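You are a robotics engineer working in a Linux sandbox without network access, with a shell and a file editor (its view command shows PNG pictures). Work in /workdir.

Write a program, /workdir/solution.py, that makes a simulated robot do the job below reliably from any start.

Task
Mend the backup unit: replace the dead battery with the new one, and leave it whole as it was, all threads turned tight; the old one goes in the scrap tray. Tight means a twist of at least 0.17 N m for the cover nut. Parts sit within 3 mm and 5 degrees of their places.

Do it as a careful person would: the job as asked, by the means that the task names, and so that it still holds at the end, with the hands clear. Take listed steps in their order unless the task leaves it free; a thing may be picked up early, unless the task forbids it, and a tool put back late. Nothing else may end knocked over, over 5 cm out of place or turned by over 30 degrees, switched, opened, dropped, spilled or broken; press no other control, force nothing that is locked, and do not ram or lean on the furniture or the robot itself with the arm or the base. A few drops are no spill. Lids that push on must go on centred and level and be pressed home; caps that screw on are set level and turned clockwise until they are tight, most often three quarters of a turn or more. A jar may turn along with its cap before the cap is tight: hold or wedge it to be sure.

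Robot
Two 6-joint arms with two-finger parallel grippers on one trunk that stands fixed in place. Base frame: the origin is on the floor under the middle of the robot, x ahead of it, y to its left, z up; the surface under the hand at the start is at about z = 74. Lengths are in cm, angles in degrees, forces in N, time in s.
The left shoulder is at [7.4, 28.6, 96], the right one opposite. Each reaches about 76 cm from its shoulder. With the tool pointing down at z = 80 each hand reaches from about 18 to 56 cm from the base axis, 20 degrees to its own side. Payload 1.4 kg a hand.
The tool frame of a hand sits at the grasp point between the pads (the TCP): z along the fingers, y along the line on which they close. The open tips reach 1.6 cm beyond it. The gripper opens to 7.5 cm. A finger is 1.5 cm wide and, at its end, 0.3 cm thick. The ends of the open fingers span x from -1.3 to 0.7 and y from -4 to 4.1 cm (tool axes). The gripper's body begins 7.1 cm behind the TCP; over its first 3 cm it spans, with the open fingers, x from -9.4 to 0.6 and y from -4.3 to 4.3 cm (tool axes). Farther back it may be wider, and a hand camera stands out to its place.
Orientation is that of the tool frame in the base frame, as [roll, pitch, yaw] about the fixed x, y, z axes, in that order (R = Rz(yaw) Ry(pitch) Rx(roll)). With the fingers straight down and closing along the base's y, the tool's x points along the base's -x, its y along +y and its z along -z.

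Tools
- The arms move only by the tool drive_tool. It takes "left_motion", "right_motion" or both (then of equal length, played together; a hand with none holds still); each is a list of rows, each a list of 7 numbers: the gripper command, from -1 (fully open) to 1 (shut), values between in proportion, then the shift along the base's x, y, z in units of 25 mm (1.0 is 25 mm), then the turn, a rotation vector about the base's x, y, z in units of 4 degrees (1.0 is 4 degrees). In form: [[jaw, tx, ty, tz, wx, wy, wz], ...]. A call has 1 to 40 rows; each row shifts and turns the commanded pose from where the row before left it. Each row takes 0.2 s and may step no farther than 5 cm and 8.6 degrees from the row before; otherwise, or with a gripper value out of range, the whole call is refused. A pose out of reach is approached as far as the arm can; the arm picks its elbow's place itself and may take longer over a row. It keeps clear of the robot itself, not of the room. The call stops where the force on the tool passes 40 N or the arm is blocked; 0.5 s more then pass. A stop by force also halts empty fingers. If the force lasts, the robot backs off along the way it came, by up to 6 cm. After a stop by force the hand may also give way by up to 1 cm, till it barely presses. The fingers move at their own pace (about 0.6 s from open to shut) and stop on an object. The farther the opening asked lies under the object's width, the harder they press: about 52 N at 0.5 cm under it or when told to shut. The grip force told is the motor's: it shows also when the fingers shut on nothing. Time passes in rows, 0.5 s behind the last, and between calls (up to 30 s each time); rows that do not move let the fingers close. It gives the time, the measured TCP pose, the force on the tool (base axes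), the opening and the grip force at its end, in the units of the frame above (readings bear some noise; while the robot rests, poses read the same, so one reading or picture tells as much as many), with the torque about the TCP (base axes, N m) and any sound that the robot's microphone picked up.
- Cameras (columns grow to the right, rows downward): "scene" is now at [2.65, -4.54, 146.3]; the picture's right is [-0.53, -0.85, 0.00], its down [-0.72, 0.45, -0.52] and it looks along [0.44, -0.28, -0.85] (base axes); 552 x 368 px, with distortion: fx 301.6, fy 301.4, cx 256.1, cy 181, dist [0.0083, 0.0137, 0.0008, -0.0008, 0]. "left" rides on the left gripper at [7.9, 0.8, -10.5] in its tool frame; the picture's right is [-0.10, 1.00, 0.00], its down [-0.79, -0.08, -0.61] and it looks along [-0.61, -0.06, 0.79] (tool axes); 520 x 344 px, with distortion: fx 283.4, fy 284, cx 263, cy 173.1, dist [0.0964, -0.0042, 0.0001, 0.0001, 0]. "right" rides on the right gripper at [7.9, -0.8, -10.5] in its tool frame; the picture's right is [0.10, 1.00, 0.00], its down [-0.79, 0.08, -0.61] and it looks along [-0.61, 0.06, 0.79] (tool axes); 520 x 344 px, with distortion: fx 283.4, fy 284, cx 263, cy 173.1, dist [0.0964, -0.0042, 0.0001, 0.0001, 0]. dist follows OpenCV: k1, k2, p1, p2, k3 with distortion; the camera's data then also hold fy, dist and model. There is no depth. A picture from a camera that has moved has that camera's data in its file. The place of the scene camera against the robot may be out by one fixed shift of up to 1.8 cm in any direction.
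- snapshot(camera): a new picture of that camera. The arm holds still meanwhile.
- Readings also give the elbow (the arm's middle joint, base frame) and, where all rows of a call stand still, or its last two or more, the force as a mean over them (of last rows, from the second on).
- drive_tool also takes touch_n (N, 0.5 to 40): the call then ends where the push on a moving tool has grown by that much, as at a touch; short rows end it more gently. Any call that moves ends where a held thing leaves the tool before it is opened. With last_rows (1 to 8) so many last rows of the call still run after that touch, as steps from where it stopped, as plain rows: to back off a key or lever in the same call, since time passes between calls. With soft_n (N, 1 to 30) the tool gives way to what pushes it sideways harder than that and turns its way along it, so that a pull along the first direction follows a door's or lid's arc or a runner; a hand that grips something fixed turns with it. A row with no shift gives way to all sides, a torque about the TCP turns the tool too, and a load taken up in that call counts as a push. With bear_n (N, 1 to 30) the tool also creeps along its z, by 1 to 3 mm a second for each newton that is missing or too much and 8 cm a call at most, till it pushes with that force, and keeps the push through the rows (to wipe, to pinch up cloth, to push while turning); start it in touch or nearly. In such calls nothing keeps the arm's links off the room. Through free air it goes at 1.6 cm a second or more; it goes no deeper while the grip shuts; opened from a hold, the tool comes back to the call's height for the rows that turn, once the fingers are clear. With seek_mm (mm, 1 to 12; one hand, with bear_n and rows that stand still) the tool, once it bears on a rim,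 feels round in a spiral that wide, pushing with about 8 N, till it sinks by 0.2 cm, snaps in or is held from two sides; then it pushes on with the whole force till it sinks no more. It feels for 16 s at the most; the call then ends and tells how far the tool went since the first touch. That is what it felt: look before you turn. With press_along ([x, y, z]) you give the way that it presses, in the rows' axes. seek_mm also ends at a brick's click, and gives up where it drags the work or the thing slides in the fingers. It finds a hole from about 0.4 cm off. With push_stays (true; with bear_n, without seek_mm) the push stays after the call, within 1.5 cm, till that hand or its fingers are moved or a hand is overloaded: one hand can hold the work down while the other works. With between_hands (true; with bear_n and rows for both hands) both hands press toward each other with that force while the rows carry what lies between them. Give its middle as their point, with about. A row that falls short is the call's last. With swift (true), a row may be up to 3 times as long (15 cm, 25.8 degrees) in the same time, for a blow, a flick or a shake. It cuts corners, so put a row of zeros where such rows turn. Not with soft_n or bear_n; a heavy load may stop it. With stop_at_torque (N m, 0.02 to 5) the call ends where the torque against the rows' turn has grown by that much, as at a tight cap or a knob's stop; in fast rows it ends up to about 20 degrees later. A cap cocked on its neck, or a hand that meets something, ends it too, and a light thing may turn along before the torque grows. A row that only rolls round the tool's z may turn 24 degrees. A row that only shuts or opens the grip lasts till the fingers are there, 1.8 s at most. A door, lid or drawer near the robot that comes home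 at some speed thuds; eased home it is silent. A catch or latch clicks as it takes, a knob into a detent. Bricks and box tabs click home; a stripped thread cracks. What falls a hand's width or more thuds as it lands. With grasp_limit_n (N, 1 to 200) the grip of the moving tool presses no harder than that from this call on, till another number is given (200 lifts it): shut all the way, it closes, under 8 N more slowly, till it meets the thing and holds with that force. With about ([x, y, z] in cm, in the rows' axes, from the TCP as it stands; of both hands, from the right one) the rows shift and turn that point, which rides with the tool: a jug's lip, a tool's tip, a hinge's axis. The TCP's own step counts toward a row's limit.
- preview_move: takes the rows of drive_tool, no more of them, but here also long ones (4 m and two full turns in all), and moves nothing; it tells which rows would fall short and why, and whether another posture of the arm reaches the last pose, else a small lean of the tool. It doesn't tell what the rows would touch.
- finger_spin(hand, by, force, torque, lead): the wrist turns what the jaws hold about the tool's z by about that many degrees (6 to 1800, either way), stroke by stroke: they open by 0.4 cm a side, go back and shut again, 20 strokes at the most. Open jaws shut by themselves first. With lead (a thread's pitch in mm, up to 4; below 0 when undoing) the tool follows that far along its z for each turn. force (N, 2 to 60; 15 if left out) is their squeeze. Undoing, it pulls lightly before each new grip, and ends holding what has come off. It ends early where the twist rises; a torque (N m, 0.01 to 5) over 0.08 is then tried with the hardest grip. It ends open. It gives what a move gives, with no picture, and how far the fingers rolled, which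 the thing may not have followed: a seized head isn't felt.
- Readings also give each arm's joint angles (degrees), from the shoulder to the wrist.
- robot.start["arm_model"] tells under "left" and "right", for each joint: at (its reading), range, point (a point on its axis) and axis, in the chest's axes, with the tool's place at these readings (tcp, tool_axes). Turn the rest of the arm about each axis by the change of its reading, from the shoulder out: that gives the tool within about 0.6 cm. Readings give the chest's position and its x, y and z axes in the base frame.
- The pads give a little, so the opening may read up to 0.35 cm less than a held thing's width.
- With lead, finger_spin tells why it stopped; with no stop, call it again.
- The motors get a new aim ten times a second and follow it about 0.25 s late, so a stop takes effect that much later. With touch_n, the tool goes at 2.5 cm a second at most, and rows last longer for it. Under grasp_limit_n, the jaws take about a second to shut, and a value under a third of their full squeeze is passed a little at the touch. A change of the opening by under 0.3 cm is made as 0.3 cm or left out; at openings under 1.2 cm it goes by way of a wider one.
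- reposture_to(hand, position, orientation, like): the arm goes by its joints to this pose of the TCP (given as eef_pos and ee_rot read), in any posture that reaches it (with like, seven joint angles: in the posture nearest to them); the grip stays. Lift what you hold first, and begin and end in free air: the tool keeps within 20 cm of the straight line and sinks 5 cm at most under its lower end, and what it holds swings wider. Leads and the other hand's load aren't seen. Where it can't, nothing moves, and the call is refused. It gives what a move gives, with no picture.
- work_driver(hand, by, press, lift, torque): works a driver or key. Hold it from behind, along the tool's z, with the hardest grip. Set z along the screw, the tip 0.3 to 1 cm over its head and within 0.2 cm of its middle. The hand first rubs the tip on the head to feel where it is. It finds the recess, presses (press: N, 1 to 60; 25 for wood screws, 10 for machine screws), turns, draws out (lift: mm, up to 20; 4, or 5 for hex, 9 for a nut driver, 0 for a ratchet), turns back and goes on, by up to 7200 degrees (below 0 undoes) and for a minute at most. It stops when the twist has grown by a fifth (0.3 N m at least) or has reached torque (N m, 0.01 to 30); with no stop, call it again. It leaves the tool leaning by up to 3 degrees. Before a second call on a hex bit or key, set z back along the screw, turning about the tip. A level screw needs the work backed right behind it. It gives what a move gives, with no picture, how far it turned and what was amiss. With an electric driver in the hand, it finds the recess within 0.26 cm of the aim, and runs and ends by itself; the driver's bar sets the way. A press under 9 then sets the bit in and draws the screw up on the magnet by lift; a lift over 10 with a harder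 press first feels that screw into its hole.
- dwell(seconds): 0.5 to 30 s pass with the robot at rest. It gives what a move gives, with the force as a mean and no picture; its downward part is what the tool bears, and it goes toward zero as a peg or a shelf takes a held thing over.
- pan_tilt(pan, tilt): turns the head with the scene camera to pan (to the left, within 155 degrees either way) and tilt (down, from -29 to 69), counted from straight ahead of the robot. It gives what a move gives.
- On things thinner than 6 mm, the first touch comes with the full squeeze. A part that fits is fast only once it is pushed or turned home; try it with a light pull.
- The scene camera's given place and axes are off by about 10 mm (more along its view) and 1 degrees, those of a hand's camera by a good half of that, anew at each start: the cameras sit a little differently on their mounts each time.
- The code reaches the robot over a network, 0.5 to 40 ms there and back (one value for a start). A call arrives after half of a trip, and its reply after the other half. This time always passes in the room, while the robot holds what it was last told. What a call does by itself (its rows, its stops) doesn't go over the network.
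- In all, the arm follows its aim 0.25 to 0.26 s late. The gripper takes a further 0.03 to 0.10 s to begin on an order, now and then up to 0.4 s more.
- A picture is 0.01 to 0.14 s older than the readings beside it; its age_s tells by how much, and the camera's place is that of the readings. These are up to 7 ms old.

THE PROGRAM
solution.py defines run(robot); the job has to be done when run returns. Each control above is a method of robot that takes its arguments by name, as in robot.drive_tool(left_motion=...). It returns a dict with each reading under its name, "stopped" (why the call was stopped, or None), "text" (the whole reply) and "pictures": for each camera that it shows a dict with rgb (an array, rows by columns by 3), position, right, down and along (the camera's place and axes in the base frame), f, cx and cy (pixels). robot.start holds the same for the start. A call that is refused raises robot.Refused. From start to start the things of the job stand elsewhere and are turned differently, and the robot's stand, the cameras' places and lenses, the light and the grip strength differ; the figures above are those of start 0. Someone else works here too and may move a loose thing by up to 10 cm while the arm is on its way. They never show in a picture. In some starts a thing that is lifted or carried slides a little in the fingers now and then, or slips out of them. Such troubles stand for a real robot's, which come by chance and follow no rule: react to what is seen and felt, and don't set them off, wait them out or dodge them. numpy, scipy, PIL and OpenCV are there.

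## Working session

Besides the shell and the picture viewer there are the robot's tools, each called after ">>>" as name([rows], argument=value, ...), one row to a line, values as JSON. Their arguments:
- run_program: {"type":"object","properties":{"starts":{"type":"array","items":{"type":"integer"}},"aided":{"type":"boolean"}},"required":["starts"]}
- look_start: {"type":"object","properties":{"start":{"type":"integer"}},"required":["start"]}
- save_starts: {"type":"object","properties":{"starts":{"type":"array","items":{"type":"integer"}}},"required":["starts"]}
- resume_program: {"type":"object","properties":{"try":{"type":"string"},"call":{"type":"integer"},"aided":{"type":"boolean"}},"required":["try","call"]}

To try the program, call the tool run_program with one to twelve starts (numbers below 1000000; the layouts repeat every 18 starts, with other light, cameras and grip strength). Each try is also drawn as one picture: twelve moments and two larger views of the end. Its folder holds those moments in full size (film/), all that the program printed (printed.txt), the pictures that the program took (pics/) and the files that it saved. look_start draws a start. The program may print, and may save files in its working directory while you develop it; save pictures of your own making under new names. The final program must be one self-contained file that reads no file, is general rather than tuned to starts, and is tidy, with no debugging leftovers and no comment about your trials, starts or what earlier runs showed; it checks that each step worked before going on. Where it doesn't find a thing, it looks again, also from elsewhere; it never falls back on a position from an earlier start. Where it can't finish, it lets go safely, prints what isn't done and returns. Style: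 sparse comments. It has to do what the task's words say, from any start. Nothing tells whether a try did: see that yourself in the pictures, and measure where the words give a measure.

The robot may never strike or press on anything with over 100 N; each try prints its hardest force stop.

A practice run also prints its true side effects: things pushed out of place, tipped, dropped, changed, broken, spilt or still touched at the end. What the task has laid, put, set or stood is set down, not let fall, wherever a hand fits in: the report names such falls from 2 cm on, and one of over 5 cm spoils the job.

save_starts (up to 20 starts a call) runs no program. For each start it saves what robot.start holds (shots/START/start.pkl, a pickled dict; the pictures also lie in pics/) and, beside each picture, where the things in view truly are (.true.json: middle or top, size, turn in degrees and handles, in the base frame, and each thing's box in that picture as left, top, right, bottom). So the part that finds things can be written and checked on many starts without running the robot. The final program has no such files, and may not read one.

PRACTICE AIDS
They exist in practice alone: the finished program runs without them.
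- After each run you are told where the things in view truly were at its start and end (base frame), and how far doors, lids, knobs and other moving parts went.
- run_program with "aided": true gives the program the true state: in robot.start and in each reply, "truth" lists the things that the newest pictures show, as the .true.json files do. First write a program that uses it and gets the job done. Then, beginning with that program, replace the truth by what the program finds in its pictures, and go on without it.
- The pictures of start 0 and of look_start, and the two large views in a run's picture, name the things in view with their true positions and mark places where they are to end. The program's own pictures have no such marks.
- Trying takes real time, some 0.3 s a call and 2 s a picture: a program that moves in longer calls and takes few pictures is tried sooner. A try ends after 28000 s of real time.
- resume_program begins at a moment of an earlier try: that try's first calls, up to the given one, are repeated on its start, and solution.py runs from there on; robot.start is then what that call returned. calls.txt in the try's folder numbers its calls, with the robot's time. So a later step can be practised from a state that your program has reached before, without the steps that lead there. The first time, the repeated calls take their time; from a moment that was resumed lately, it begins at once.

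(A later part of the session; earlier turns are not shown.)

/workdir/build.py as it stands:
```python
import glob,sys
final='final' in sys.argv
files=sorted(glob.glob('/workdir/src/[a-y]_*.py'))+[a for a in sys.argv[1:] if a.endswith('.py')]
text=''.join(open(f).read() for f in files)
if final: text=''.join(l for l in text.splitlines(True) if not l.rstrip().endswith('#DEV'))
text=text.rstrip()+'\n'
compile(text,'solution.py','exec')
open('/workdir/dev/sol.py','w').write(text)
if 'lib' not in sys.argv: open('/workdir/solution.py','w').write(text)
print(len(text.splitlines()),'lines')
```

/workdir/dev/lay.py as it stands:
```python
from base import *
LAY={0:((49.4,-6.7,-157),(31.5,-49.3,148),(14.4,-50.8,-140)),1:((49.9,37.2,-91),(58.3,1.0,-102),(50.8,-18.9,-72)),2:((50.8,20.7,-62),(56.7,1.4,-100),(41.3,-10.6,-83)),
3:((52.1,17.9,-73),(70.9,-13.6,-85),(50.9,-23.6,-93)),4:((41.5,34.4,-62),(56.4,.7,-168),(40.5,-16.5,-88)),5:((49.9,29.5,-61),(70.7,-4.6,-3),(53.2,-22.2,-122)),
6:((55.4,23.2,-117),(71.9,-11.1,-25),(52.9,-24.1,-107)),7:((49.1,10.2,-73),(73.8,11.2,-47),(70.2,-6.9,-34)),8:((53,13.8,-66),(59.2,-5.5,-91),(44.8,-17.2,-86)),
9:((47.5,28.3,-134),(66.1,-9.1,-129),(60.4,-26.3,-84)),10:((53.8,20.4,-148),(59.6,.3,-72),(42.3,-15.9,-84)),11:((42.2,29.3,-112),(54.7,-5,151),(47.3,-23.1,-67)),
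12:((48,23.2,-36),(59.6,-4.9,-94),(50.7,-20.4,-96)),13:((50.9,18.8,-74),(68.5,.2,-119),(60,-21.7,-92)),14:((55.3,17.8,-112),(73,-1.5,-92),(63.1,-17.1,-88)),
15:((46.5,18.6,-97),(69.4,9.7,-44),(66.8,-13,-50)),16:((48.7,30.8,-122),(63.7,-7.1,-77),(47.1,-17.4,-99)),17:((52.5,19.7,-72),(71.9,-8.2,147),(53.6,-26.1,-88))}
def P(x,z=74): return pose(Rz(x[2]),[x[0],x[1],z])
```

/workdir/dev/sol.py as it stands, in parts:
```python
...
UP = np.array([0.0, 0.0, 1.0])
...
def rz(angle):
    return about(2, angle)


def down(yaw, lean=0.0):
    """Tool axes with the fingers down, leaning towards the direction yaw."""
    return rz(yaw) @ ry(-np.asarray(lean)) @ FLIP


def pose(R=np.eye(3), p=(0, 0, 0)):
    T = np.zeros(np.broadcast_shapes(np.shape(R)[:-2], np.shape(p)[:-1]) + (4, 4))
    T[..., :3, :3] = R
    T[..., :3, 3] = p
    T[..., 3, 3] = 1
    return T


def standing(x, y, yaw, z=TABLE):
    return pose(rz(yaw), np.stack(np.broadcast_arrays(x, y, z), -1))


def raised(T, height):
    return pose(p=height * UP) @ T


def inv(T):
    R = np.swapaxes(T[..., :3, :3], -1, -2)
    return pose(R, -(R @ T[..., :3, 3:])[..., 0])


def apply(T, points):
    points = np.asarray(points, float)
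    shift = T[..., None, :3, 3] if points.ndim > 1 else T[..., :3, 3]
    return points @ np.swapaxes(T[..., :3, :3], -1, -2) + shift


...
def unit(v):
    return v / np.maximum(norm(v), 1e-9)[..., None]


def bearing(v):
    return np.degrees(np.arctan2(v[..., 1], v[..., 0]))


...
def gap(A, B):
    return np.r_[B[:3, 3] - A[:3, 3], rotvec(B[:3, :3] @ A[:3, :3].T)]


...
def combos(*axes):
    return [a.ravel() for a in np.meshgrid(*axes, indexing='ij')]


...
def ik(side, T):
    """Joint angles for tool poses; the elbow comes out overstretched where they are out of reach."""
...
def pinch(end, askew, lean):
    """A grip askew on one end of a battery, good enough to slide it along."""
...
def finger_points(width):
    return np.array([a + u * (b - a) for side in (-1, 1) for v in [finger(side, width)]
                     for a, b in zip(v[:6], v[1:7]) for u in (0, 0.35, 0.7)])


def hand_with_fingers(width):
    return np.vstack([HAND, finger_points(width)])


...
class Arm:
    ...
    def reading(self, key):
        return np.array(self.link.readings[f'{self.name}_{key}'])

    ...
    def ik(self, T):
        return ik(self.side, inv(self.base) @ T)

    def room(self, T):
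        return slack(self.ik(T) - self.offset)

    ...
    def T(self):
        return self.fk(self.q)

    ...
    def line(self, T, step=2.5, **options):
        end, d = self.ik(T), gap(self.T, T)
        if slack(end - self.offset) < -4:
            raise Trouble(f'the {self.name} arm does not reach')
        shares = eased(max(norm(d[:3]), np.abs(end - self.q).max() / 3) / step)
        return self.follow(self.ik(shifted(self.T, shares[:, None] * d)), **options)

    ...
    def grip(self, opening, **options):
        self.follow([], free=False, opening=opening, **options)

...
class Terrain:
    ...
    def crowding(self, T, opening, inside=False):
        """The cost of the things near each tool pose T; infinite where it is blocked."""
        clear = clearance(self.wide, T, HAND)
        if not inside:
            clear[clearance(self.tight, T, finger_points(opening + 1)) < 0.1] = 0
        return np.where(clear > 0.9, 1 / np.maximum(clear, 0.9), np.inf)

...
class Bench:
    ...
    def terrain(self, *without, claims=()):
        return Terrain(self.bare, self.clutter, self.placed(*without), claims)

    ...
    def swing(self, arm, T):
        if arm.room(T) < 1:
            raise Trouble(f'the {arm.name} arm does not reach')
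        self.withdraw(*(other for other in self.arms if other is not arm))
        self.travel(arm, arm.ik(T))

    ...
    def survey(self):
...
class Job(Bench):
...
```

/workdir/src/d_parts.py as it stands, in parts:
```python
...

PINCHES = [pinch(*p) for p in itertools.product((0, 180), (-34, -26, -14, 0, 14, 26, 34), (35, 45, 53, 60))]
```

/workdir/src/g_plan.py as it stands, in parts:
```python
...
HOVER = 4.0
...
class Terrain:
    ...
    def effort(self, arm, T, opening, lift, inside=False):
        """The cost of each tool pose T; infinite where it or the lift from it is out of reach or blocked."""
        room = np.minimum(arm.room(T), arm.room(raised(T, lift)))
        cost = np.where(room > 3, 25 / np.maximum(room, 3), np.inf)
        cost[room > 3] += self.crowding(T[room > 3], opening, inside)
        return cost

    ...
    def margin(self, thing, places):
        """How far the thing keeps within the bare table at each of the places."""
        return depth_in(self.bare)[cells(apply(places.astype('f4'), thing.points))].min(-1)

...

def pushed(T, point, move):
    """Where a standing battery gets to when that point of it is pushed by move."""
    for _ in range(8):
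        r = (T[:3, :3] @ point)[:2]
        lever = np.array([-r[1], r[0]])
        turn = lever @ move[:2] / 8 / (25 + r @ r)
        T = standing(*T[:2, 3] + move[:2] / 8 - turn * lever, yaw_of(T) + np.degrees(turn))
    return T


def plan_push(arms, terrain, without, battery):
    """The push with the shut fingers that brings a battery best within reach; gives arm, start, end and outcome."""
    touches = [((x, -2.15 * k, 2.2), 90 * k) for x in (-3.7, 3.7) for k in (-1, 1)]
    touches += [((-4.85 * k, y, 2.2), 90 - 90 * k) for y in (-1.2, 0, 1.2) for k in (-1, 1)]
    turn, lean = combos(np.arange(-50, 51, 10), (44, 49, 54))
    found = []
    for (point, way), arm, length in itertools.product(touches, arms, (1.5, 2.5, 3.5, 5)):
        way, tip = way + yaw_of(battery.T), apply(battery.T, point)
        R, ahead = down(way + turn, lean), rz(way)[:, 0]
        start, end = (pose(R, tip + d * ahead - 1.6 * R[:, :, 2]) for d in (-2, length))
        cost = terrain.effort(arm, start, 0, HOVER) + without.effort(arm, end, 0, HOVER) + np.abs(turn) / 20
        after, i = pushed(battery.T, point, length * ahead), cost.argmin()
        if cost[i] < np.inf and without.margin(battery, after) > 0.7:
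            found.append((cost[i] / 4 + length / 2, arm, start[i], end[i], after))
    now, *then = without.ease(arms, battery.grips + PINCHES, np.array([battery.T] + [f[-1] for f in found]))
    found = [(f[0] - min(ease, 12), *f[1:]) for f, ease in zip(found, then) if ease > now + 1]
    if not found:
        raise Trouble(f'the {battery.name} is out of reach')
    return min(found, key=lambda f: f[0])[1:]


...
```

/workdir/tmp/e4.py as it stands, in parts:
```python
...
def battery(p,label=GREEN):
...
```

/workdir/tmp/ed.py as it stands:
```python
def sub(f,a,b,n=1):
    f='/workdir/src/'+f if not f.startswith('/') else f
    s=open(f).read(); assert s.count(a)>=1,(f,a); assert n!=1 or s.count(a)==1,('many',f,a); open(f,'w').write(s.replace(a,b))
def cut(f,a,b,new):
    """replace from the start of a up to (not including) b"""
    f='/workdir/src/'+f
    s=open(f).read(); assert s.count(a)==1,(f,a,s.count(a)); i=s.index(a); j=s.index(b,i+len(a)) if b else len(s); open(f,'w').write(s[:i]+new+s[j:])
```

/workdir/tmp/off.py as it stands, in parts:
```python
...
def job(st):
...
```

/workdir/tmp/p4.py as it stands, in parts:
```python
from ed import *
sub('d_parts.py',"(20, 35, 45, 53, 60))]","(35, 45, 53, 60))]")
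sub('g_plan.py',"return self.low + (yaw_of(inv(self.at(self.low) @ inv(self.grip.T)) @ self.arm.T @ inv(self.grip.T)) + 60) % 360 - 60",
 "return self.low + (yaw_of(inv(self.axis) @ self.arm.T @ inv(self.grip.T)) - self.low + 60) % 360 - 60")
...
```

View /workdir/tmp/a.png

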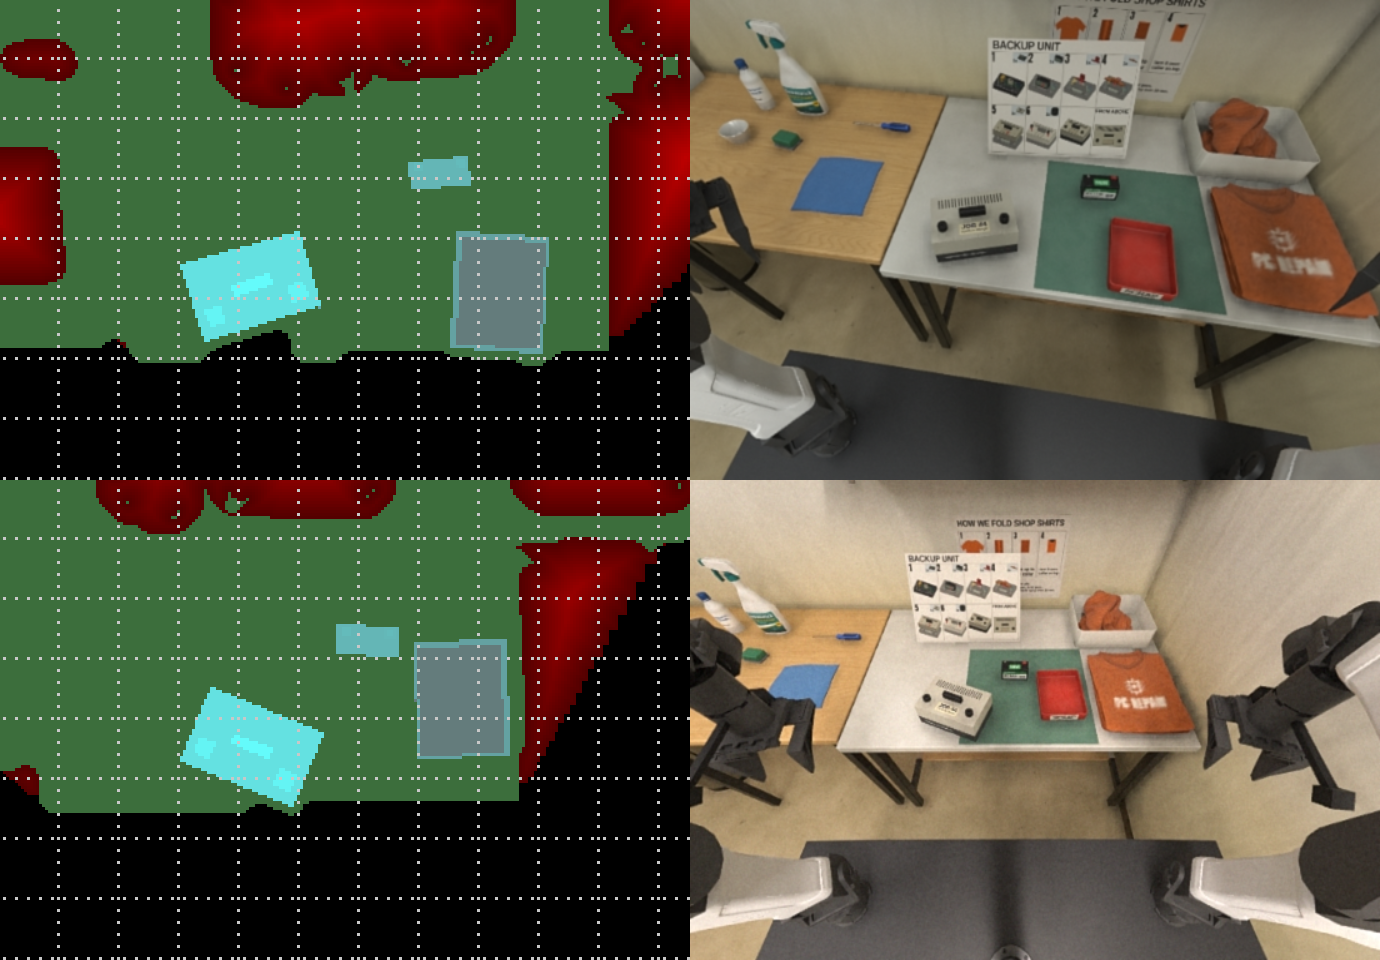

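```bash
cd /workdir/tmp && cat > e7.py <<'E'
from off import *
for st in (3,14):
    j=job(st); b=j.new; terrain=j.terrain(b); print('==',st)
    opened=j.terrain(b,*j.nuts,j.cover,j.bar,j.bridge,j.dead)
    for a in j.arms:
      for turn in (0,-15,15,-30,30,-45,45):
        o=[]
        T0=b.T@pose(rz(turn))
        for ter in (None,terrain,opened):
          for dz in (0,.8):
            best=(-99,)
            for end,ask,lean in itertools.product((0,180),(-34,-26,-14,0,14,26,34),range(30,66,4)):
                g=pinch(end,ask,lean); T=raised(T0@g.T,dz)
                r=min(a.room(T),a.room(raised(T,4)))
                if r>best[0] and (ter is None or ter.crowding(T[None],7.5)[0]<np.inf): best=(round(float(r)),ask,lean)
            o.append(best)
        print(a.name,turn,o)
E
python e7.py
```

```text
== 3
left 0 [(-28, 34, 62), (-28, 34, 62), (-34, 34, 58), (-28, 34, 62), (-34, 34, 58), (-28, 34, 62)]
left -15 [(-41, 34, 62), (-42, 34, 62), (-47, 34, 58), (-42, 34, 62), (-47, 34, 58), (-42, 34, 62)]
left 15 [(-21, 26, 62), (-21, 26, 62), (-27, 26, 58), (-21, 26, 62), (-27, 26, 58), (-21, 26, 62)]
left -30 [(-62, 34, 62), (-63, 34, 62), (-68, 34, 58), (-63, 34, 62), (-68, 34, 58), (-63, 34, 62)]
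left 30 [(-16, 14, 62), (-16, 14, 62), (-22, 14, 58), (-16, 14, 62), (-22, 14, 58), (-16, 14, 62)]
left -45 [(-67, -34, 62), (-68, -34, 62), (-89, -34, 46), (-87, -26, 58), (-89, -34, 46), (-87, -26, 58)]
left 45 [(-12, 0, 62), (-12, 0, 62), (-18, 0, 58), (-12, 0, 62), (-18, 0, 58), (-12, 0, 62)]
right 0 [(-9, -34, 62), (-9, -34, 62), (-22, -34, 50), (-18, -34, 54), (-22, -34, 50), (-18, -34, 54)]
right -15 [(38, -34, 62), (38, -34, 62), (-11, -34, 46), (-12, -34, 46), (-11, -34, 46), (-12, -34, 46)]
right 15 [(-14, 34, 62), (-14, 34, 62), (-18, 34, 58), (-14, 34, 62), (-18, 34, 58), (-14, 34, 62)]
right -30 [(52, -34, 62), (52, -34, 62), (21, -34, 46), (20, -34, 46), (21, -34, 46), (20, -34, 46)]
right 30 [(33, 34, 62), (33, 34, 62), (26, 34, 58), (33, 34, 62), (26, 34, 58), (33, 34, 62)]
right -45 [(57, -26, 62), (58, -34, 62), (47, -26, 54), (53, -26, 58), (47, -26, 54), (53, -26, 58)]
right 45 [(50, 34, 62), (49, 34, 62), (44, 34, 58), (49, 34, 62), (44, 34, 58), (49, 34, 62)]
== 14
left 0 [(-22, 34, 62), (-22, 34, 62), (-27, 34, 58), (-22, 34, 62), (-27, 34, 58), (-22, 34, 62)]
left -15 [(-43, 34, 62), (-43, 34, 62), (-47, 34, 58), (-43, 34, 62), (-47, 34, 58), (-43, 34, 62)]
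left 15 [(-9, 34, 62), (-9, 34, 62), (-44, 0, 58), (-40, 0, 62), (-27, 34, 50), (-21, 34, 54)]
left -30 [(-45, -34, 62), (-45, -34, 62), (-65, -34, 46), (-66, -34, 46), (-65, -34, 46), (-66, -34, 46)]
left 30 [(16, 34, 62), (16, 34, 62), (-39, -14, 58), (-35, -14, 62), (-32, 0, 50), (-26, 0, 54)]
left -45 [(-24, -34, 62), (-24, -34, 62), (-29, -34, 58), (-24, -34, 62), (-29, -34, 58), (-24, -34, 62)]
left 45 [(26, 14, 62), (26, 14, 62), (-34, -26, 58), (-30, -26, 62), (-30, -14, 50), (-23, 14, 46)]
right 0 [(-15, -34, 62), (-15, -34, 62), (-20, -34, 58), (-15, -34, 62), (-20, -34, 58), (-15, -34, 62)]
right -15 [(17, -34, 62), (17, -34, 62), (-11, -26, 58), (8, -26, 62), (-11, -26, 58), (8, -26, 62)]
right 15 [(-34, -34, 62), (-34, -34, 62), (-49, -34, 50), (-44, -34, 54), (-49, -34, 50), (-44, -34, 54)]
right -30 [(28, -26, 62), (28, -26, 62), (-10, -14, 54), (11, -14, 58), (-10, -14, 54), (11, -14, 58)]
right 30 [(-42, 34, 62), (-42, 34, 62), (-77, -34, 46), (-78, -34, 46), (-67, 34, 42), (-62, 34, 46)]
right -45 [(35, -14, 62), (35, -14, 62), (16, -34, 58), (26, -34, 62), (16, -34, 58), (26, -34, 62)]
right 45 [(-20, 34, 62), (-20, 34, 62), (-71, 34, 30), (-72, 34, 30), (-49, 34, 42), (-43, 34, 46)]
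```

```bash
cd /workdir/tmp && cat > p6.py <<'E'
from ed import *
sub('d_parts.py',"(35, 45, 53, 60))]","(35, 45, 52, 58))]")
cut('g_plan.py',"def pushed(","    now, *then",'''def pushed(T, point, way, length):
    """Where a standing battery gets to when that point of it is pushed along its own direction `way`."""
    lever, move = np.array([-point[1], point[0]]), length / 8 * rz(way)[:2, 0]
    turn = lever @ move / (25 + lever @ lever)
    return T @ np.linalg.matrix_power(standing(*move - turn * lever, np.degrees(turn), 0), 8)


def plan_push(arms, terrain, without, battery):
    """The push with the shut fingers that brings a battery best within reach; gives arm, start, end and outcome."""
    def overlap(T, place):
        P = apply(inv(place) @ T, finger_points(0)) - 2.6 * UP
        return ([4.85, 2.15, 2.6] - np.abs(P)).min(-1).max(-1)

    touches = [((x, -2.15 * k, 2.2), 90 * k) for x in (-3.7, 3.7) for k in (-1, 1)]
    touches += [((-4.85 * k, y, 2.2), 90 - 90 * k) for y in (-1.2, 1.2) for k in (-1, 1)]
    turn, lean, roll = combos(np.arange(-60, 61, 10), (44, 52, 60, 68), (-90, -50, 0, 50, 90))
    found = []
    for (point, way), slant, length in itertools.product(touches, (-18, 0, 18), (2, 3.5, 5, 6.5, 8)):
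        after = pushed(battery.T, point, way + slant, length)
        if without.margin(battery, after) < 0.7:
            continue
        first, last = apply(battery.T, point), apply(after, point)
        R = down(bearing(last - first) + turn, lean) @ rz(roll)
        start, touch, end = (pose(R, tip - 1.6 * R[:, :, 2]) for tip in (first - 2 * unit(last - first), first, last))
        awkward = np.abs(turn) / 20 + np.abs(roll) / 60 + 99 * (np.maximum(overlap(touch, battery.T), overlap(end, after)) > 0.7)
        for arm in arms:
            cost = terrain.effort(arm, start, 0, HOVER + 1) + without.effort(arm, end, 0, 0) + awkward
            if cost[i := cost.argmin()] < 99:
                found.append((cost[i] / 4 + length / 2 + abs(slant) / 12, arm, start[i], end[i], after))
''')
sub('g_plan.py',"min(ease, 12)","min(ease, 14)")
E
python p6.py && cd .. && python build.py lib && cd tmp && export OMP_NUM_THREADS=1; timeout 550 python off.py 3 14 12 13 16 17
```

```text
1939 lines
== 3 True t1
    push right [ 71. -21.] [ 0.4 10. ] -> [69.4 -6.7] -61
    pinch left 34 58 c6.7 [30. 80. 37.  5. 92.  1.] slide [-12.  -4.  30.]
    l x1.5 yaw-0 lean48 ->(50,17,-73) c5.7
== 14 False t1
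    the new battery is out of reach
== 12 True t0
    pinch right -14 45 c3.3 [ 14.  61.  63.  27.  53. -48.] slide [-10.   0.   0.]
    l x0.0 yaw-0 lean30 ->(47,21,-36) c3.1
== 13 True t3
    pinch right -34 52 c5.2 [24. 71. 52.  5. 88. -2.] slide [-13.   0.   0.]
    r x0.0 yaw180 lean30 ->(48,-2,-75) c10.5 ; l x0.0 yaw-0 lean20 ->(49,18,-74) c10.5
== 16 True t3
    pinch left 14 58 c4.3 [ 24.  70.  55.   4.  58. -23.] slide [-10.   8.  15.]
    l x0.0 yaw-0 lean30 ->(46,6,-120) c9.3 ; l x0.0 yaw180 lean10 ->(47,32,-122) c9.3
== 17 True t3
    pinch right 26 58 c5.2 [ 26.  73.  50.   3. 117.  19.] slide [-12.  -4.  15.]
    r x0.0 yaw180 lean40 ->(48,-2,-75) c10.0 ; l x0.0 yaw-0 lean20 ->(50,19,-72) c10.0
```

```bash
cd /workdir && cat > dev/x_cam.py <<'E'


def run(robot):
    job = Job(robot)
    job.survey()
    arm = job.arms[1]
    arm.grip(3)
    for lean, roll in ((0, 0), (45, 0), (55, 0), (62, 0), (70, 0), (80, 0), (70, 90), (80, 90), (70, 50)):
        T = pose(down(35, lean) @ rz(roll), [66 if lean > 20 else 52, 3, 74 + 11])
        if arm.room(T) < 2:
            print(lean, roll, 'no reach', arm.ik(T)); continue
        job.swing(arm, T)
        hand = apply(T, hand_with_fingers(3))
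        model = T[2, 3] - hand[:, 2].min()
        z, out = model + 2.2, []
        for k in range(9):
            U = T.copy(); U[2, 3] = 74 + z
            arm.line(U, step=0.5, free=k < 1)
            out.append((z, arm.T[2, 3] - 74))
            if arm.T[2, 3] > U[2, 3] + 0.9: break
            z -= 0.6
        print(lean, roll, 'model %.2f' % model, 'rest', np.array(out)[:, 1], 'aim %.2f' % out[-1][0], gap(U, arm.T)[3:], arm.reading('contact_force'))
        arm.line(T)
E
python build.py dev/x_cam.py
```

```text
1962 lines
```

>>> run_program(starts=[3], aided=true)

```text
start 3: the program ran to its end; ended at 181 s after 108 calls; force stops 0; side effects: none; picture: runs/027_start3/film.png
truly, at the start (base frame, cm): backup unit case middle [52.1, 17.9, 78.9], turned -73.0 degrees; new battery middle [70.9, -13.6, 76.8], turned -85.0 degrees; backup unit cover middle [52.1, 17.9, 81.5], turned -73.0 degrees; cover nut middle [47.0, 23.8, 83.6], turned -73.0 degrees; cover nut middle [51.3, 10.1, 83.6], turned -73.0 degrees; scrap tray top [50.9, -23.6, 74.4], turned -93.0 degrees; scrap tray middle [50.9, -23.6, 75.7], turned -93.0 degrees
truly, at the end (base frame, cm): backup unit case middle [52.1, 17.9, 78.9], turned -73.0 degrees; new battery middle [70.9, -13.6, 76.8], turned -85.0 degrees; backup unit cover middle [52.1, 17.9, 81.5], turned -73.0 degrees; cover nut middle [47.0, 23.8, 83.6], turned -73.0 degrees; cover nut middle [51.3, 10.1, 83.6], turned -73.0 degrees; scrap tray top [50.9, -23.6, 74.4], turned -93.0 degrees; backup unit leaflet middle [93.1, 0.0, 87.3], turned -84.0 degrees; scrap tray middle [50.9, -23.6, 75.7], turned -93.0 degrees
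0 0 no reach [ 36.04  77.04 -24.04 126.62  89.51   0.93]
45 0 no reach [28.25 79.76  9.84 45.26 84.77 -4.48]
55 0 model 2.05 rest [3.64 3.36 3.46 2.76 1.69 1.49 1.56] aim 0.65 [ 0.38 -0.71  0.14] [ 0.2 -0.5  3. ]
62 0 model 3.69 rest [5.43 5.07 4.39 3.83 3.31 3.34 3.46] aim 2.29 [ 0.5  -0.75 -0.2 ] [-7.3 -3.2  7.1]
70 0 model 5.51 rest [7.51 7.02 6.39 5.7  5.35 5.48 5.54] aim 4.11 [ 0.46 -0.84  0.01] [-6.4 -2.   9.5]
80 0 model 7.62 rest [9.68 9.15 8.55 8.05 8.12 8.27] aim 6.82 [ 0.79 -1.56  0.04] [-5.1 -3.6  7.2]
70 90 model 2.20 rest [4.4  3.74 3.33 2.54 2.27 2.2  2.16] aim 0.80 [ 0.66 -1.62  0.1 ] [-2.9 -2.3  4.8]
80 90 model 3.00 rest [5.08 4.58 3.84 3.18 3.08 3.16] aim 2.20 [ 0.57 -1.53 -0.24] [-8.5 -4.   7.8]
70 50 model 3.90 rest [6.01 5.36 4.86 4.36 3.45 3.21 3.45] aim 2.50 [ 0.86 -0.71 -0.05] [-6.6 -3.3  4.9]
```

```bash
cd /workdir && grep -v snap runs/027_start3/log.txt | cut -c1-260 | head -70
```

```text
4 2 mount 0.91 [ 0.59  0.37 -0.18  0.43  0.77 -0.23]
6 6 travel left 0 0 [-55.  -5.  92.  75.  90.   0.] miss [ 0.04 -0.   -0.37 -0.06  0.23  0.07]
8 7 mount 0.87 [ 0.7   0.32 -0.18  0.42  0.74 -0.31]
11 9 mount 0.89 [ 0.75 -0.23  0.08  0.51 -0.23 -0.04]
13 14 travel right 0 0 [-55.  -5.  92.  75.  90.   0.] miss [ 0.   -0.01  0.21  0.15 -0.23  0.11]
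15 14 mount 0.97 [ 0.87 -0.17  0.05  0.57 -0.29  0.  ]
17 15 spot backup unit 0.79 (array([53.5 , 18.01, 73.93]), np.float64(-72.0)) err [ 1.37  0.09 -0.01  0.61]
17 15 spot new battery 0.71 (array([ 72.47, -13.4 ,  73.9 ]), np.float64(-86.0)) err [ 1.59  0.21 -0.1  -1.11]
17 15 spot scrap tray 0.64 (array([ 52.59, -23.46,  74.07]), np.float64(87.0)) err [   1.69    0.14    0.07 -179.79]
18 24 travel left 0 0 [14. 42. 60. 68. 90. -1.] miss [-0.    0.4  -0.01 -0.36 -0.54  0.18]
19 24 calibration view 0.94 [-1.37 -0.25  0.02 -0.48  0.04  2.24]
19 24 offset [ 0.02  0.    0.    0.12  0.44 -0.26  0.02 -0.14  0.01  0.02 -0.   -0.   -1.36 -0.11  2.04] rms [0.   0.   0.   0.01 0.02 0.01] err [ 0.   -0.02  0.05  2.66]
20 28 travel left 0 0 [ 13.  -1. 142. -11.  89.  -1.] miss [ 0.1  -0.11  0.07  0.29  0.05 -0.26]
21 28 calibration view 0.90 [ 0.1  -0.13  0.09 -1.43  0.08 -0.27]
21 28 offset [ 0.01 -0.    0.26  0.04 -0.09 -2.33  0.09 -0.19  0.11  0.19 -0.05 -0.   -1.37 -0.2  -0.03] rms [0.02 0.29 0.1  0.37 0.33 0.15] err [-0.   -0.11  0.05  0.59]
22 31 travel left 1 1 [-11.  22. 108.  28.  44. -61.] miss [-0.1   0.01  0.58 -0.27 -0.2  -0.16]
23 31 calibration view 0.89 [ 0.02  0.02  0.    0.06  0.04 -0.16]
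23 31 offset [ 0.    0.01  0.28  0.02 -0.11 -2.4   0.06 -0.15  0.11  0.16 -0.06 -0.   -1.39 -0.16 -0.15] rms [0.04 0.24 0.08 0.34 0.22 0.28] err [-0.03 -0.07  0.05  0.46]
24 37 travel left 2 2 [ 38.  20. 111.  25. 135.  58.] miss [-0.09  0.06  0.07 -0.59  0.03  0.18]
25 37 calibration view 0.88 [-0.03  0.08  0.02 -0.01  0.02  0.03]
25 37 offset [ 0.    0.03  0.17  0.06 -0.12 -2.41  0.08 -0.16  0.1   0.18 -0.02 -0.   -1.35 -0.16 -0.15] rms [0.24 0.27 0.13 0.3  0.19 0.24] err [ 0.01 -0.07  0.05  0.46]
26 42 travel left 0 0 [  1.  39.  64.  72.  71. 107.] miss [ 0.11 -0.08  0.21  0.02  0.33 -0.31]
27 42 calibration view 0.96 [-0.05 -0.08 -0.02  0.01  0.08 -0.17]
27 42 offset [ 0.    0.02  0.19  0.03 -0.16 -2.37  0.11 -0.11  0.11  0.23 -0.02 -0.   -1.32 -0.13 -0.17] rms [0.31 0.29 0.16 0.27 0.2  0.29] err [ 0.04 -0.04  0.05  0.44]
28 45 travel left 0 0 [ 30.  35.  73.  64. 119.  72.] miss [-0.11  0.16  0.08 -0.01 -0.35  0.34]
29 45 calibration view 0.96 [-0.04 -0.02  0.02 -0.04  0.01  0.03]
29 45 offset [ 0.    0.04  0.21  0.01 -0.16 -2.37  0.13 -0.12  0.12  0.23 -0.03 -0.   -1.31 -0.14 -0.17] rms [0.29 0.27 0.17 0.25 0.19 0.26] err [ 0.06 -0.05  0.05  0.45]
30 51 travel left 0 0 [ -2.  36.  70.  66.  61. -75.] miss [ 0.22  0.32 -0.44  0.52  0.26  0.12]
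31 51 calibration view 0.94 [ 0.01 -0.11 -0.    0.11  0.02 -0.11]
31 51 offset [ 0.    0.06  0.16  0.02 -0.17 -2.38  0.09 -0.1   0.12  0.23 -0.03 -0.   -1.33 -0.14 -0.2 ] rms [0.45 0.28 0.18 0.24 0.21 0.28] err [ 0.03 -0.05  0.05  0.42]
32 57 travel left 0 0 [-55.  -5.  92.  75.  90.   0.] miss [-0.06  0.26 -0.38  0.26 -0.32 -0.18]
33 63 travel right 0 0 [46. 58. 33. 58. 91.  1.] miss [ 0.12  0.88 -1.44  0.92  0.43  0.4 ]
34 63 calibration view 0.94 [ 0.72  1.71  1.66  1.14 -3.78  1.01]
34 63 offset [-0.1   0.12  0.11  3.27 -1.13  1.74  1.3   0.19 -0.11 -0.01  0.12 -0.02 -0.11  0.56 -0.07] rms [0.86 0.08 1.71 0.32 0.58 0.22] err [-0.08  0.5   0.05  0.35]
35 67 travel right 0 0 [ 48.  18. 112.  -0.  92.   2.] miss [-0.13 -0.03 -0.19  1.07 -0.19 -0.18]
36 67 calibration view 0.87 [ 0.    0.75  0.16  0.14  0.11 -0.34]
36 67 offset [-0.24  0.27  0.38  2.82 -1.38  1.55  1.13  0.16  0.1  -0.18  0.08 -0.04 -0.14  0.56 -0.08] rms [0.4  0.29 0.86 0.38 0.48 0.33] err [-0.11  0.51  0.05  0.34]
37 70 travel right 0 0 [ 25.  46.  63.  44.  46. -54.] miss [-0.2   0.17  0.11 -0.02 -0.22 -0.29]
38 70 calibration view 0.75 [-0.44  0.7  -0.12 -0.08  0.54  0.27]
38 70 offset [-0.58  0.12  0.29  2.65 -1.89  1.37  0.96  0.23  0.12 -0.64  0.04 -0.11 -0.11  0.55  0.02] rms [0.42 0.54 0.6  0.36 0.36 0.47] err [-0.09  0.5   0.05  0.44]
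39 72 travel right 0 0 [ 41.  33.  80.  27.  77. -15.] miss [-0.15  0.12  0.06  0.31 -0.36 -0.73]
40 72 calibration view 0.93 [-0.13  0.62  0.07 -0.05  0.    0.07]
40 72 offset [-0.6   0.12  0.3   2.66 -1.9   1.38  0.96  0.23  0.08 -0.63  0.02 -0.11 -0.11  0.57  0.02] rms [0.38 0.47 0.47 0.32 0.32 0.41] err [-0.08  0.51  0.05  0.44]
41 74 travel right 0 0 [ 29.  30.  93.  17.  56. -33.] miss [-0.15  0.02  0.23  0.13 -0.01 -0.04]
42 74 calibration view 0.91 [-0.14  0.59  0.01 -0.02 -0.04  0.15]
42 74 offset [-0.6   0.14  0.27  2.67 -1.9   1.39  0.97  0.22  0.08 -0.63  0.02 -0.11 -0.1   0.56  0.03] rms [0.33 0.43 0.41 0.3  0.28 0.41] err [-0.07  0.5   0.05  0.44]
42 74 head error [1.33 0.14 0.  ]
43 78 travel right 0 0 [ 7. 31. 88. 52. 88. -8.] miss [-0.03  0.31 -0.2   0.05 -0.19 -0.09]
44 78 see scrap tray 0.40 fit 0.72 180 like 0.68 [-0.56  0.22 -0.06 -0.24  0.23  0.02] err [  -0.2     0.22   -0.01 -179.77]
45 81 travel right 0 0 [14. 58. 49. 43. 89. -1.] miss [-0.05 -0.1   0.59 -0.57  0.06 -0.27]
46 81 see new battery 0.40 fit 0.91 399 like 0.80 [-0.17  0.34 -0.05 -0.02  0.59  1.14] err [ 0.09  0.39 -0.05  0.03]
48 85 travel right 0 0 [28. 64. 51. 10. 84. -4.] miss [ 0.02  0.22 -0.23  0.86  0.44  0.14]
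57 99 travel right 0 0 [28. 60. 65. -7. 83. -3.] miss [-0.05  0.07  0.14  0.1  -0.01 -0.21]
66 113 travel right 0 0 [ 28.  58.  74. -23.  83.  -2.] miss [-0.06  0.11  0.04  0.33  0.07 -0.11]
75 126 travel right 0 0 [ 27.  60.  82. -42.  82.  -1.] miss [ 0.07 -0.   -0.07  0.33  0.28 -0.08]
83 140 travel right 1 2 [ 23.  63.  77. -30.  78.  86.] miss [ 0.04  0.18  0.3  -0.3   0.02  0.08]
92 155 travel right 0 0 [ 23.  67.  80. -47.  78.  88.] miss [ 0.03  0.08  0.01  0.13  0.06 -0.15]
100 168 travel right 0 0 [ 24.  60.  74. -25.  79.  47.] miss [ 0.11  0.17  0.04 -0.33  0.29  0.18]
```

```bash
cd /workdir && wc -l src/*.py && cat build.py && cat src/a_geometry.py
```

```text
  214 src/a_geometry.py
  379 src/c_vision.py
  149 src/d_parts.py
   98 src/e_ground.py
  208 src/f_arm.py
  216 src/g_plan.py
  266 src/h_bench.py
  409 src/i_job.py
 1939 total
import glob,sys
final='final' in sys.argv
files=sorted(glob.glob('/workdir/src/[a-y]_*.py'))+[a for a in sys.argv[1:] if a.endswith('.py')]
text=''.join(open(f).read() for f in files)
if final: text=''.join(l for l in text.splitlines(True) if not l.rstrip().endswith('#DEV'))
text=text.rstrip()+'\n'
compile(text,'solution.py','exec')
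open('/workdir/dev/sol.py','w').write(text)
if 'lib' not in sys.argv: open('/workdir/solution.py','w').write(text)
print(len(text.splitlines()),'lines')
"""Replaces the dead battery of the backup unit. Lengths in cm, angles in degrees, forces in N."""
import contextlib
import copy
import itertools

import cv2
import numpy as np
from scipy.optimize import least_squares
from scipy.spatial.transform import Rotation
import sys; sys.path.insert(0, '/workdir/dev'); from hooks import *  #DEV

TABLE = 74.0
UP = np.array([0.0, 0.0, 1.0])
FLIP = np.diag([-1.0, 1.0, -1.0])


class Trouble(Exception):
    """A step did not work."""


class Elsewhere(Trouble):
    """A thing is not where it was thought to be."""

    def __init__(self, thing):
        super().__init__(f'the {thing.name} is not where it was')
        self.thing = thing


# ---------------------------------------------------------------- geometry

def rot(vector):
    return Rotation.from_rotvec(vector, degrees=True).as_matrix()


def rotvec(R):
    return Rotation.from_matrix(R).as_rotvec(degrees=True)


def about(axis, angle):
    angle = np.radians(angle)
    i, j = (axis + 1) % 3, (axis + 2) % 3
    R = np.zeros(np.shape(angle) + (3, 3))
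    R[..., axis, axis] = 1
    R[..., i, i] = R[..., j, j] = np.cos(angle)
    R[..., j, i] = np.sin(angle)
    R[..., i, j] = -np.sin(angle)
    return R


def rx(angle):
    return about(0, angle)


def ry(angle):
    return about(1, angle)


def rz(angle):
    return about(2, angle)


def down(yaw, lean=0.0):
    """Tool axes with the fingers down, leaning towards the direction yaw."""
    return rz(yaw) @ ry(-np.asarray(lean)) @ FLIP


def pose(R=np.eye(3), p=(0, 0, 0)):
    T = np.zeros(np.broadcast_shapes(np.shape(R)[:-2], np.shape(p)[:-1]) + (4, 4))
    T[..., :3, :3] = R
    T[..., :3, 3] = p
    T[..., 3, 3] = 1
    return T


def standing(x, y, yaw, z=TABLE):
    return pose(rz(yaw), np.stack(np.broadcast_arrays(x, y, z), -1))


def raised(T, height):
    return pose(p=height * UP) @ T


def inv(T):
    R = np.swapaxes(T[..., :3, :3], -1, -2)
    return pose(R, -(R @ T[..., :3, 3:])[..., 0])


def apply(T, points):
    points = np.asarray(points, float)
    shift = T[..., None, :3, 3] if points.ndim > 1 else T[..., :3, 3]
    return points @ np.swapaxes(T[..., :3, :3], -1, -2) + shift


def norm(v):
    return np.linalg.norm(v, axis=-1)


def unit(v):
    return v / np.maximum(norm(v), 1e-9)[..., None]


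def bearing(v):
    return np.degrees(np.arctan2(v[..., 1], v[..., 0]))


def yaw_of(T):
    return bearing(T[..., :2, 0])


def levelled(T):
    return standing(T[0, 3], T[1, 3], yaw_of(T))


def gap(A, B):
    return np.r_[B[:3, 3] - A[:3, 3], rotvec(B[:3, :3] @ A[:3, :3].T)]


def twist(x):
    return pose(rot(x[..., 3:6]), x[..., :3])


def untwist(T):
    return gap(np.eye(4), T)


def shifted(T, d):
    """The pose that lies the gap d from T."""
    return pose(rot(d[..., 3:]) @ T[:3, :3], T[:3, 3] + d[..., :3])


def between(A, B, step, turn):
    d = gap(A, B)
    n = int(max(norm(d[:3]) / step, norm(d[3:]) / turn)) + 1
    return shifted(A, np.arange(1, n + 1)[:, None] / n * d)


def combos(*axes):
    return [a.ravel() for a in np.meshgrid(*axes, indexing='ij')]


# ---------------------------------------------------------------- kinematics

LIMITS = np.array([[-148, 173], [-88, 118], [22, 175], [-87, 87], [2, 178], [-118, 118]], float)
UPPER_ARM, FOREARM, WRIST_LINK = 26.4, np.array([24.5, 0, 6]), 7.4
WRIST_TO_TCP = np.array([4.4, 0, 16.63])


def shoulder(side):
    return np.array([6.0, 30.0 * side, 96.0])


def fk(side, q):
    q = np.moveaxis(np.asarray(q), -1, 0)
    R = rz(-side * q[0])
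    p = shoulder(side) + R @ [2, 0, 0]
    for angle, link in ((q[1], UPPER_ARM * UP), (q[2] - 90, FOREARM), (q[3] - 90, -WRIST_LINK * UP)):
        R = R @ ry(angle)
        p = p + R @ link
    R = R @ rx(side * (q[4] - 90)) @ rz(side * q[5]) @ FLIP
    return pose(R, p + R @ WRIST_TO_TCP)


def ik(side, T):
    """Joint angles for tool poses; the elbow comes out overstretched where they are out of reach."""
    x, y, z = np.moveaxis(T[..., :3, 3] - T[..., :3, :3] @ WRIST_TO_TCP - shoulder(side), -1, 0)
    heading = np.arctan2(y, x)
    M = rz(-np.degrees(heading)) @ T[..., :3, :3] @ FLIP
    pitch = np.arctan2(M[..., 0, 2], M[..., 2, 2])
    r = np.hypot(x, y) - 2 + WRIST_LINK * np.sin(pitch)
    z = z + WRIST_LINK * np.cos(pitch)
    a, b = UPPER_ARM, norm(FOREARM)
    c = (r * r + z * z - a * a - b * b) / (2 * a * b)
    bend = np.arccos(np.clip(c, -1, 1))
    q2 = np.arctan2(r, z) - np.arctan2(b * np.sin(bend), a + b * np.cos(bend))
    q3 = bend + np.arctan2(FOREARM[2], FOREARM[0]) - np.maximum(c - 1, 0)
    q5 = np.pi / 2 - side * np.arcsin(np.clip(M[..., 1, 2], -1, 1))
    q6 = side * np.arctan2(M[..., 1, 0], M[..., 1, 1])
    return np.degrees(np.stack([-side * heading, q2, q3, pitch + np.pi - q2 - q3, q5, q6], -1))


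def slack(q):
    return np.minimum(q - LIMITS[:, 0], LIMITS[:, 1] - q).min(-1)


def jacobian(side, q, point=(0, 0, 0)):
    T = fk(side, np.vstack([q, q + 1e-3 * np.eye(6)])) @ pose(p=point)
    return 1e3 * np.array([gap(T[0], U) for U in T[1:]]).T


def rising(side, q):
    """Joint angles that take the tool straight up from q, 2 cm at a time, with the wrist kept still."""
    path = [q]
    for _ in range(13):
        J = jacobian(side, path[-1])[:3, :3]
        step = np.linalg.solve(J.T @ J + 0.002 * np.eye(3), 2 * J[2])
        path.append(np.clip(path[-1] + [*step, 0, 0, 0], LIMITS[:, 0] + 2, LIMITS[:, 1] - 2))


def eased(rows):
    """Fractions of a way that takes so many rows at full speed, starting and ending gently."""
    k = np.arange(1, int(rows) + 4)
    speed = np.minimum(k, k[::-1]).clip(0, 3)
    return np.cumsum(speed) / speed.sum()


def paced(side, corners):
    """Rows along a chain of joint angles."""
    corners = np.array(corners)
    rows = np.maximum(np.abs(np.diff(corners, axis=0)).max(1) / 7, norm(np.diff(fk(side, corners)[:, :3, 3], axis=0)) / 3.5)
    at = np.r_[0, np.cumsum(rows)]
    return np.transpose([np.interp(at[-1] * eased(at[-1]), at, q) for q in corners.T])
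```

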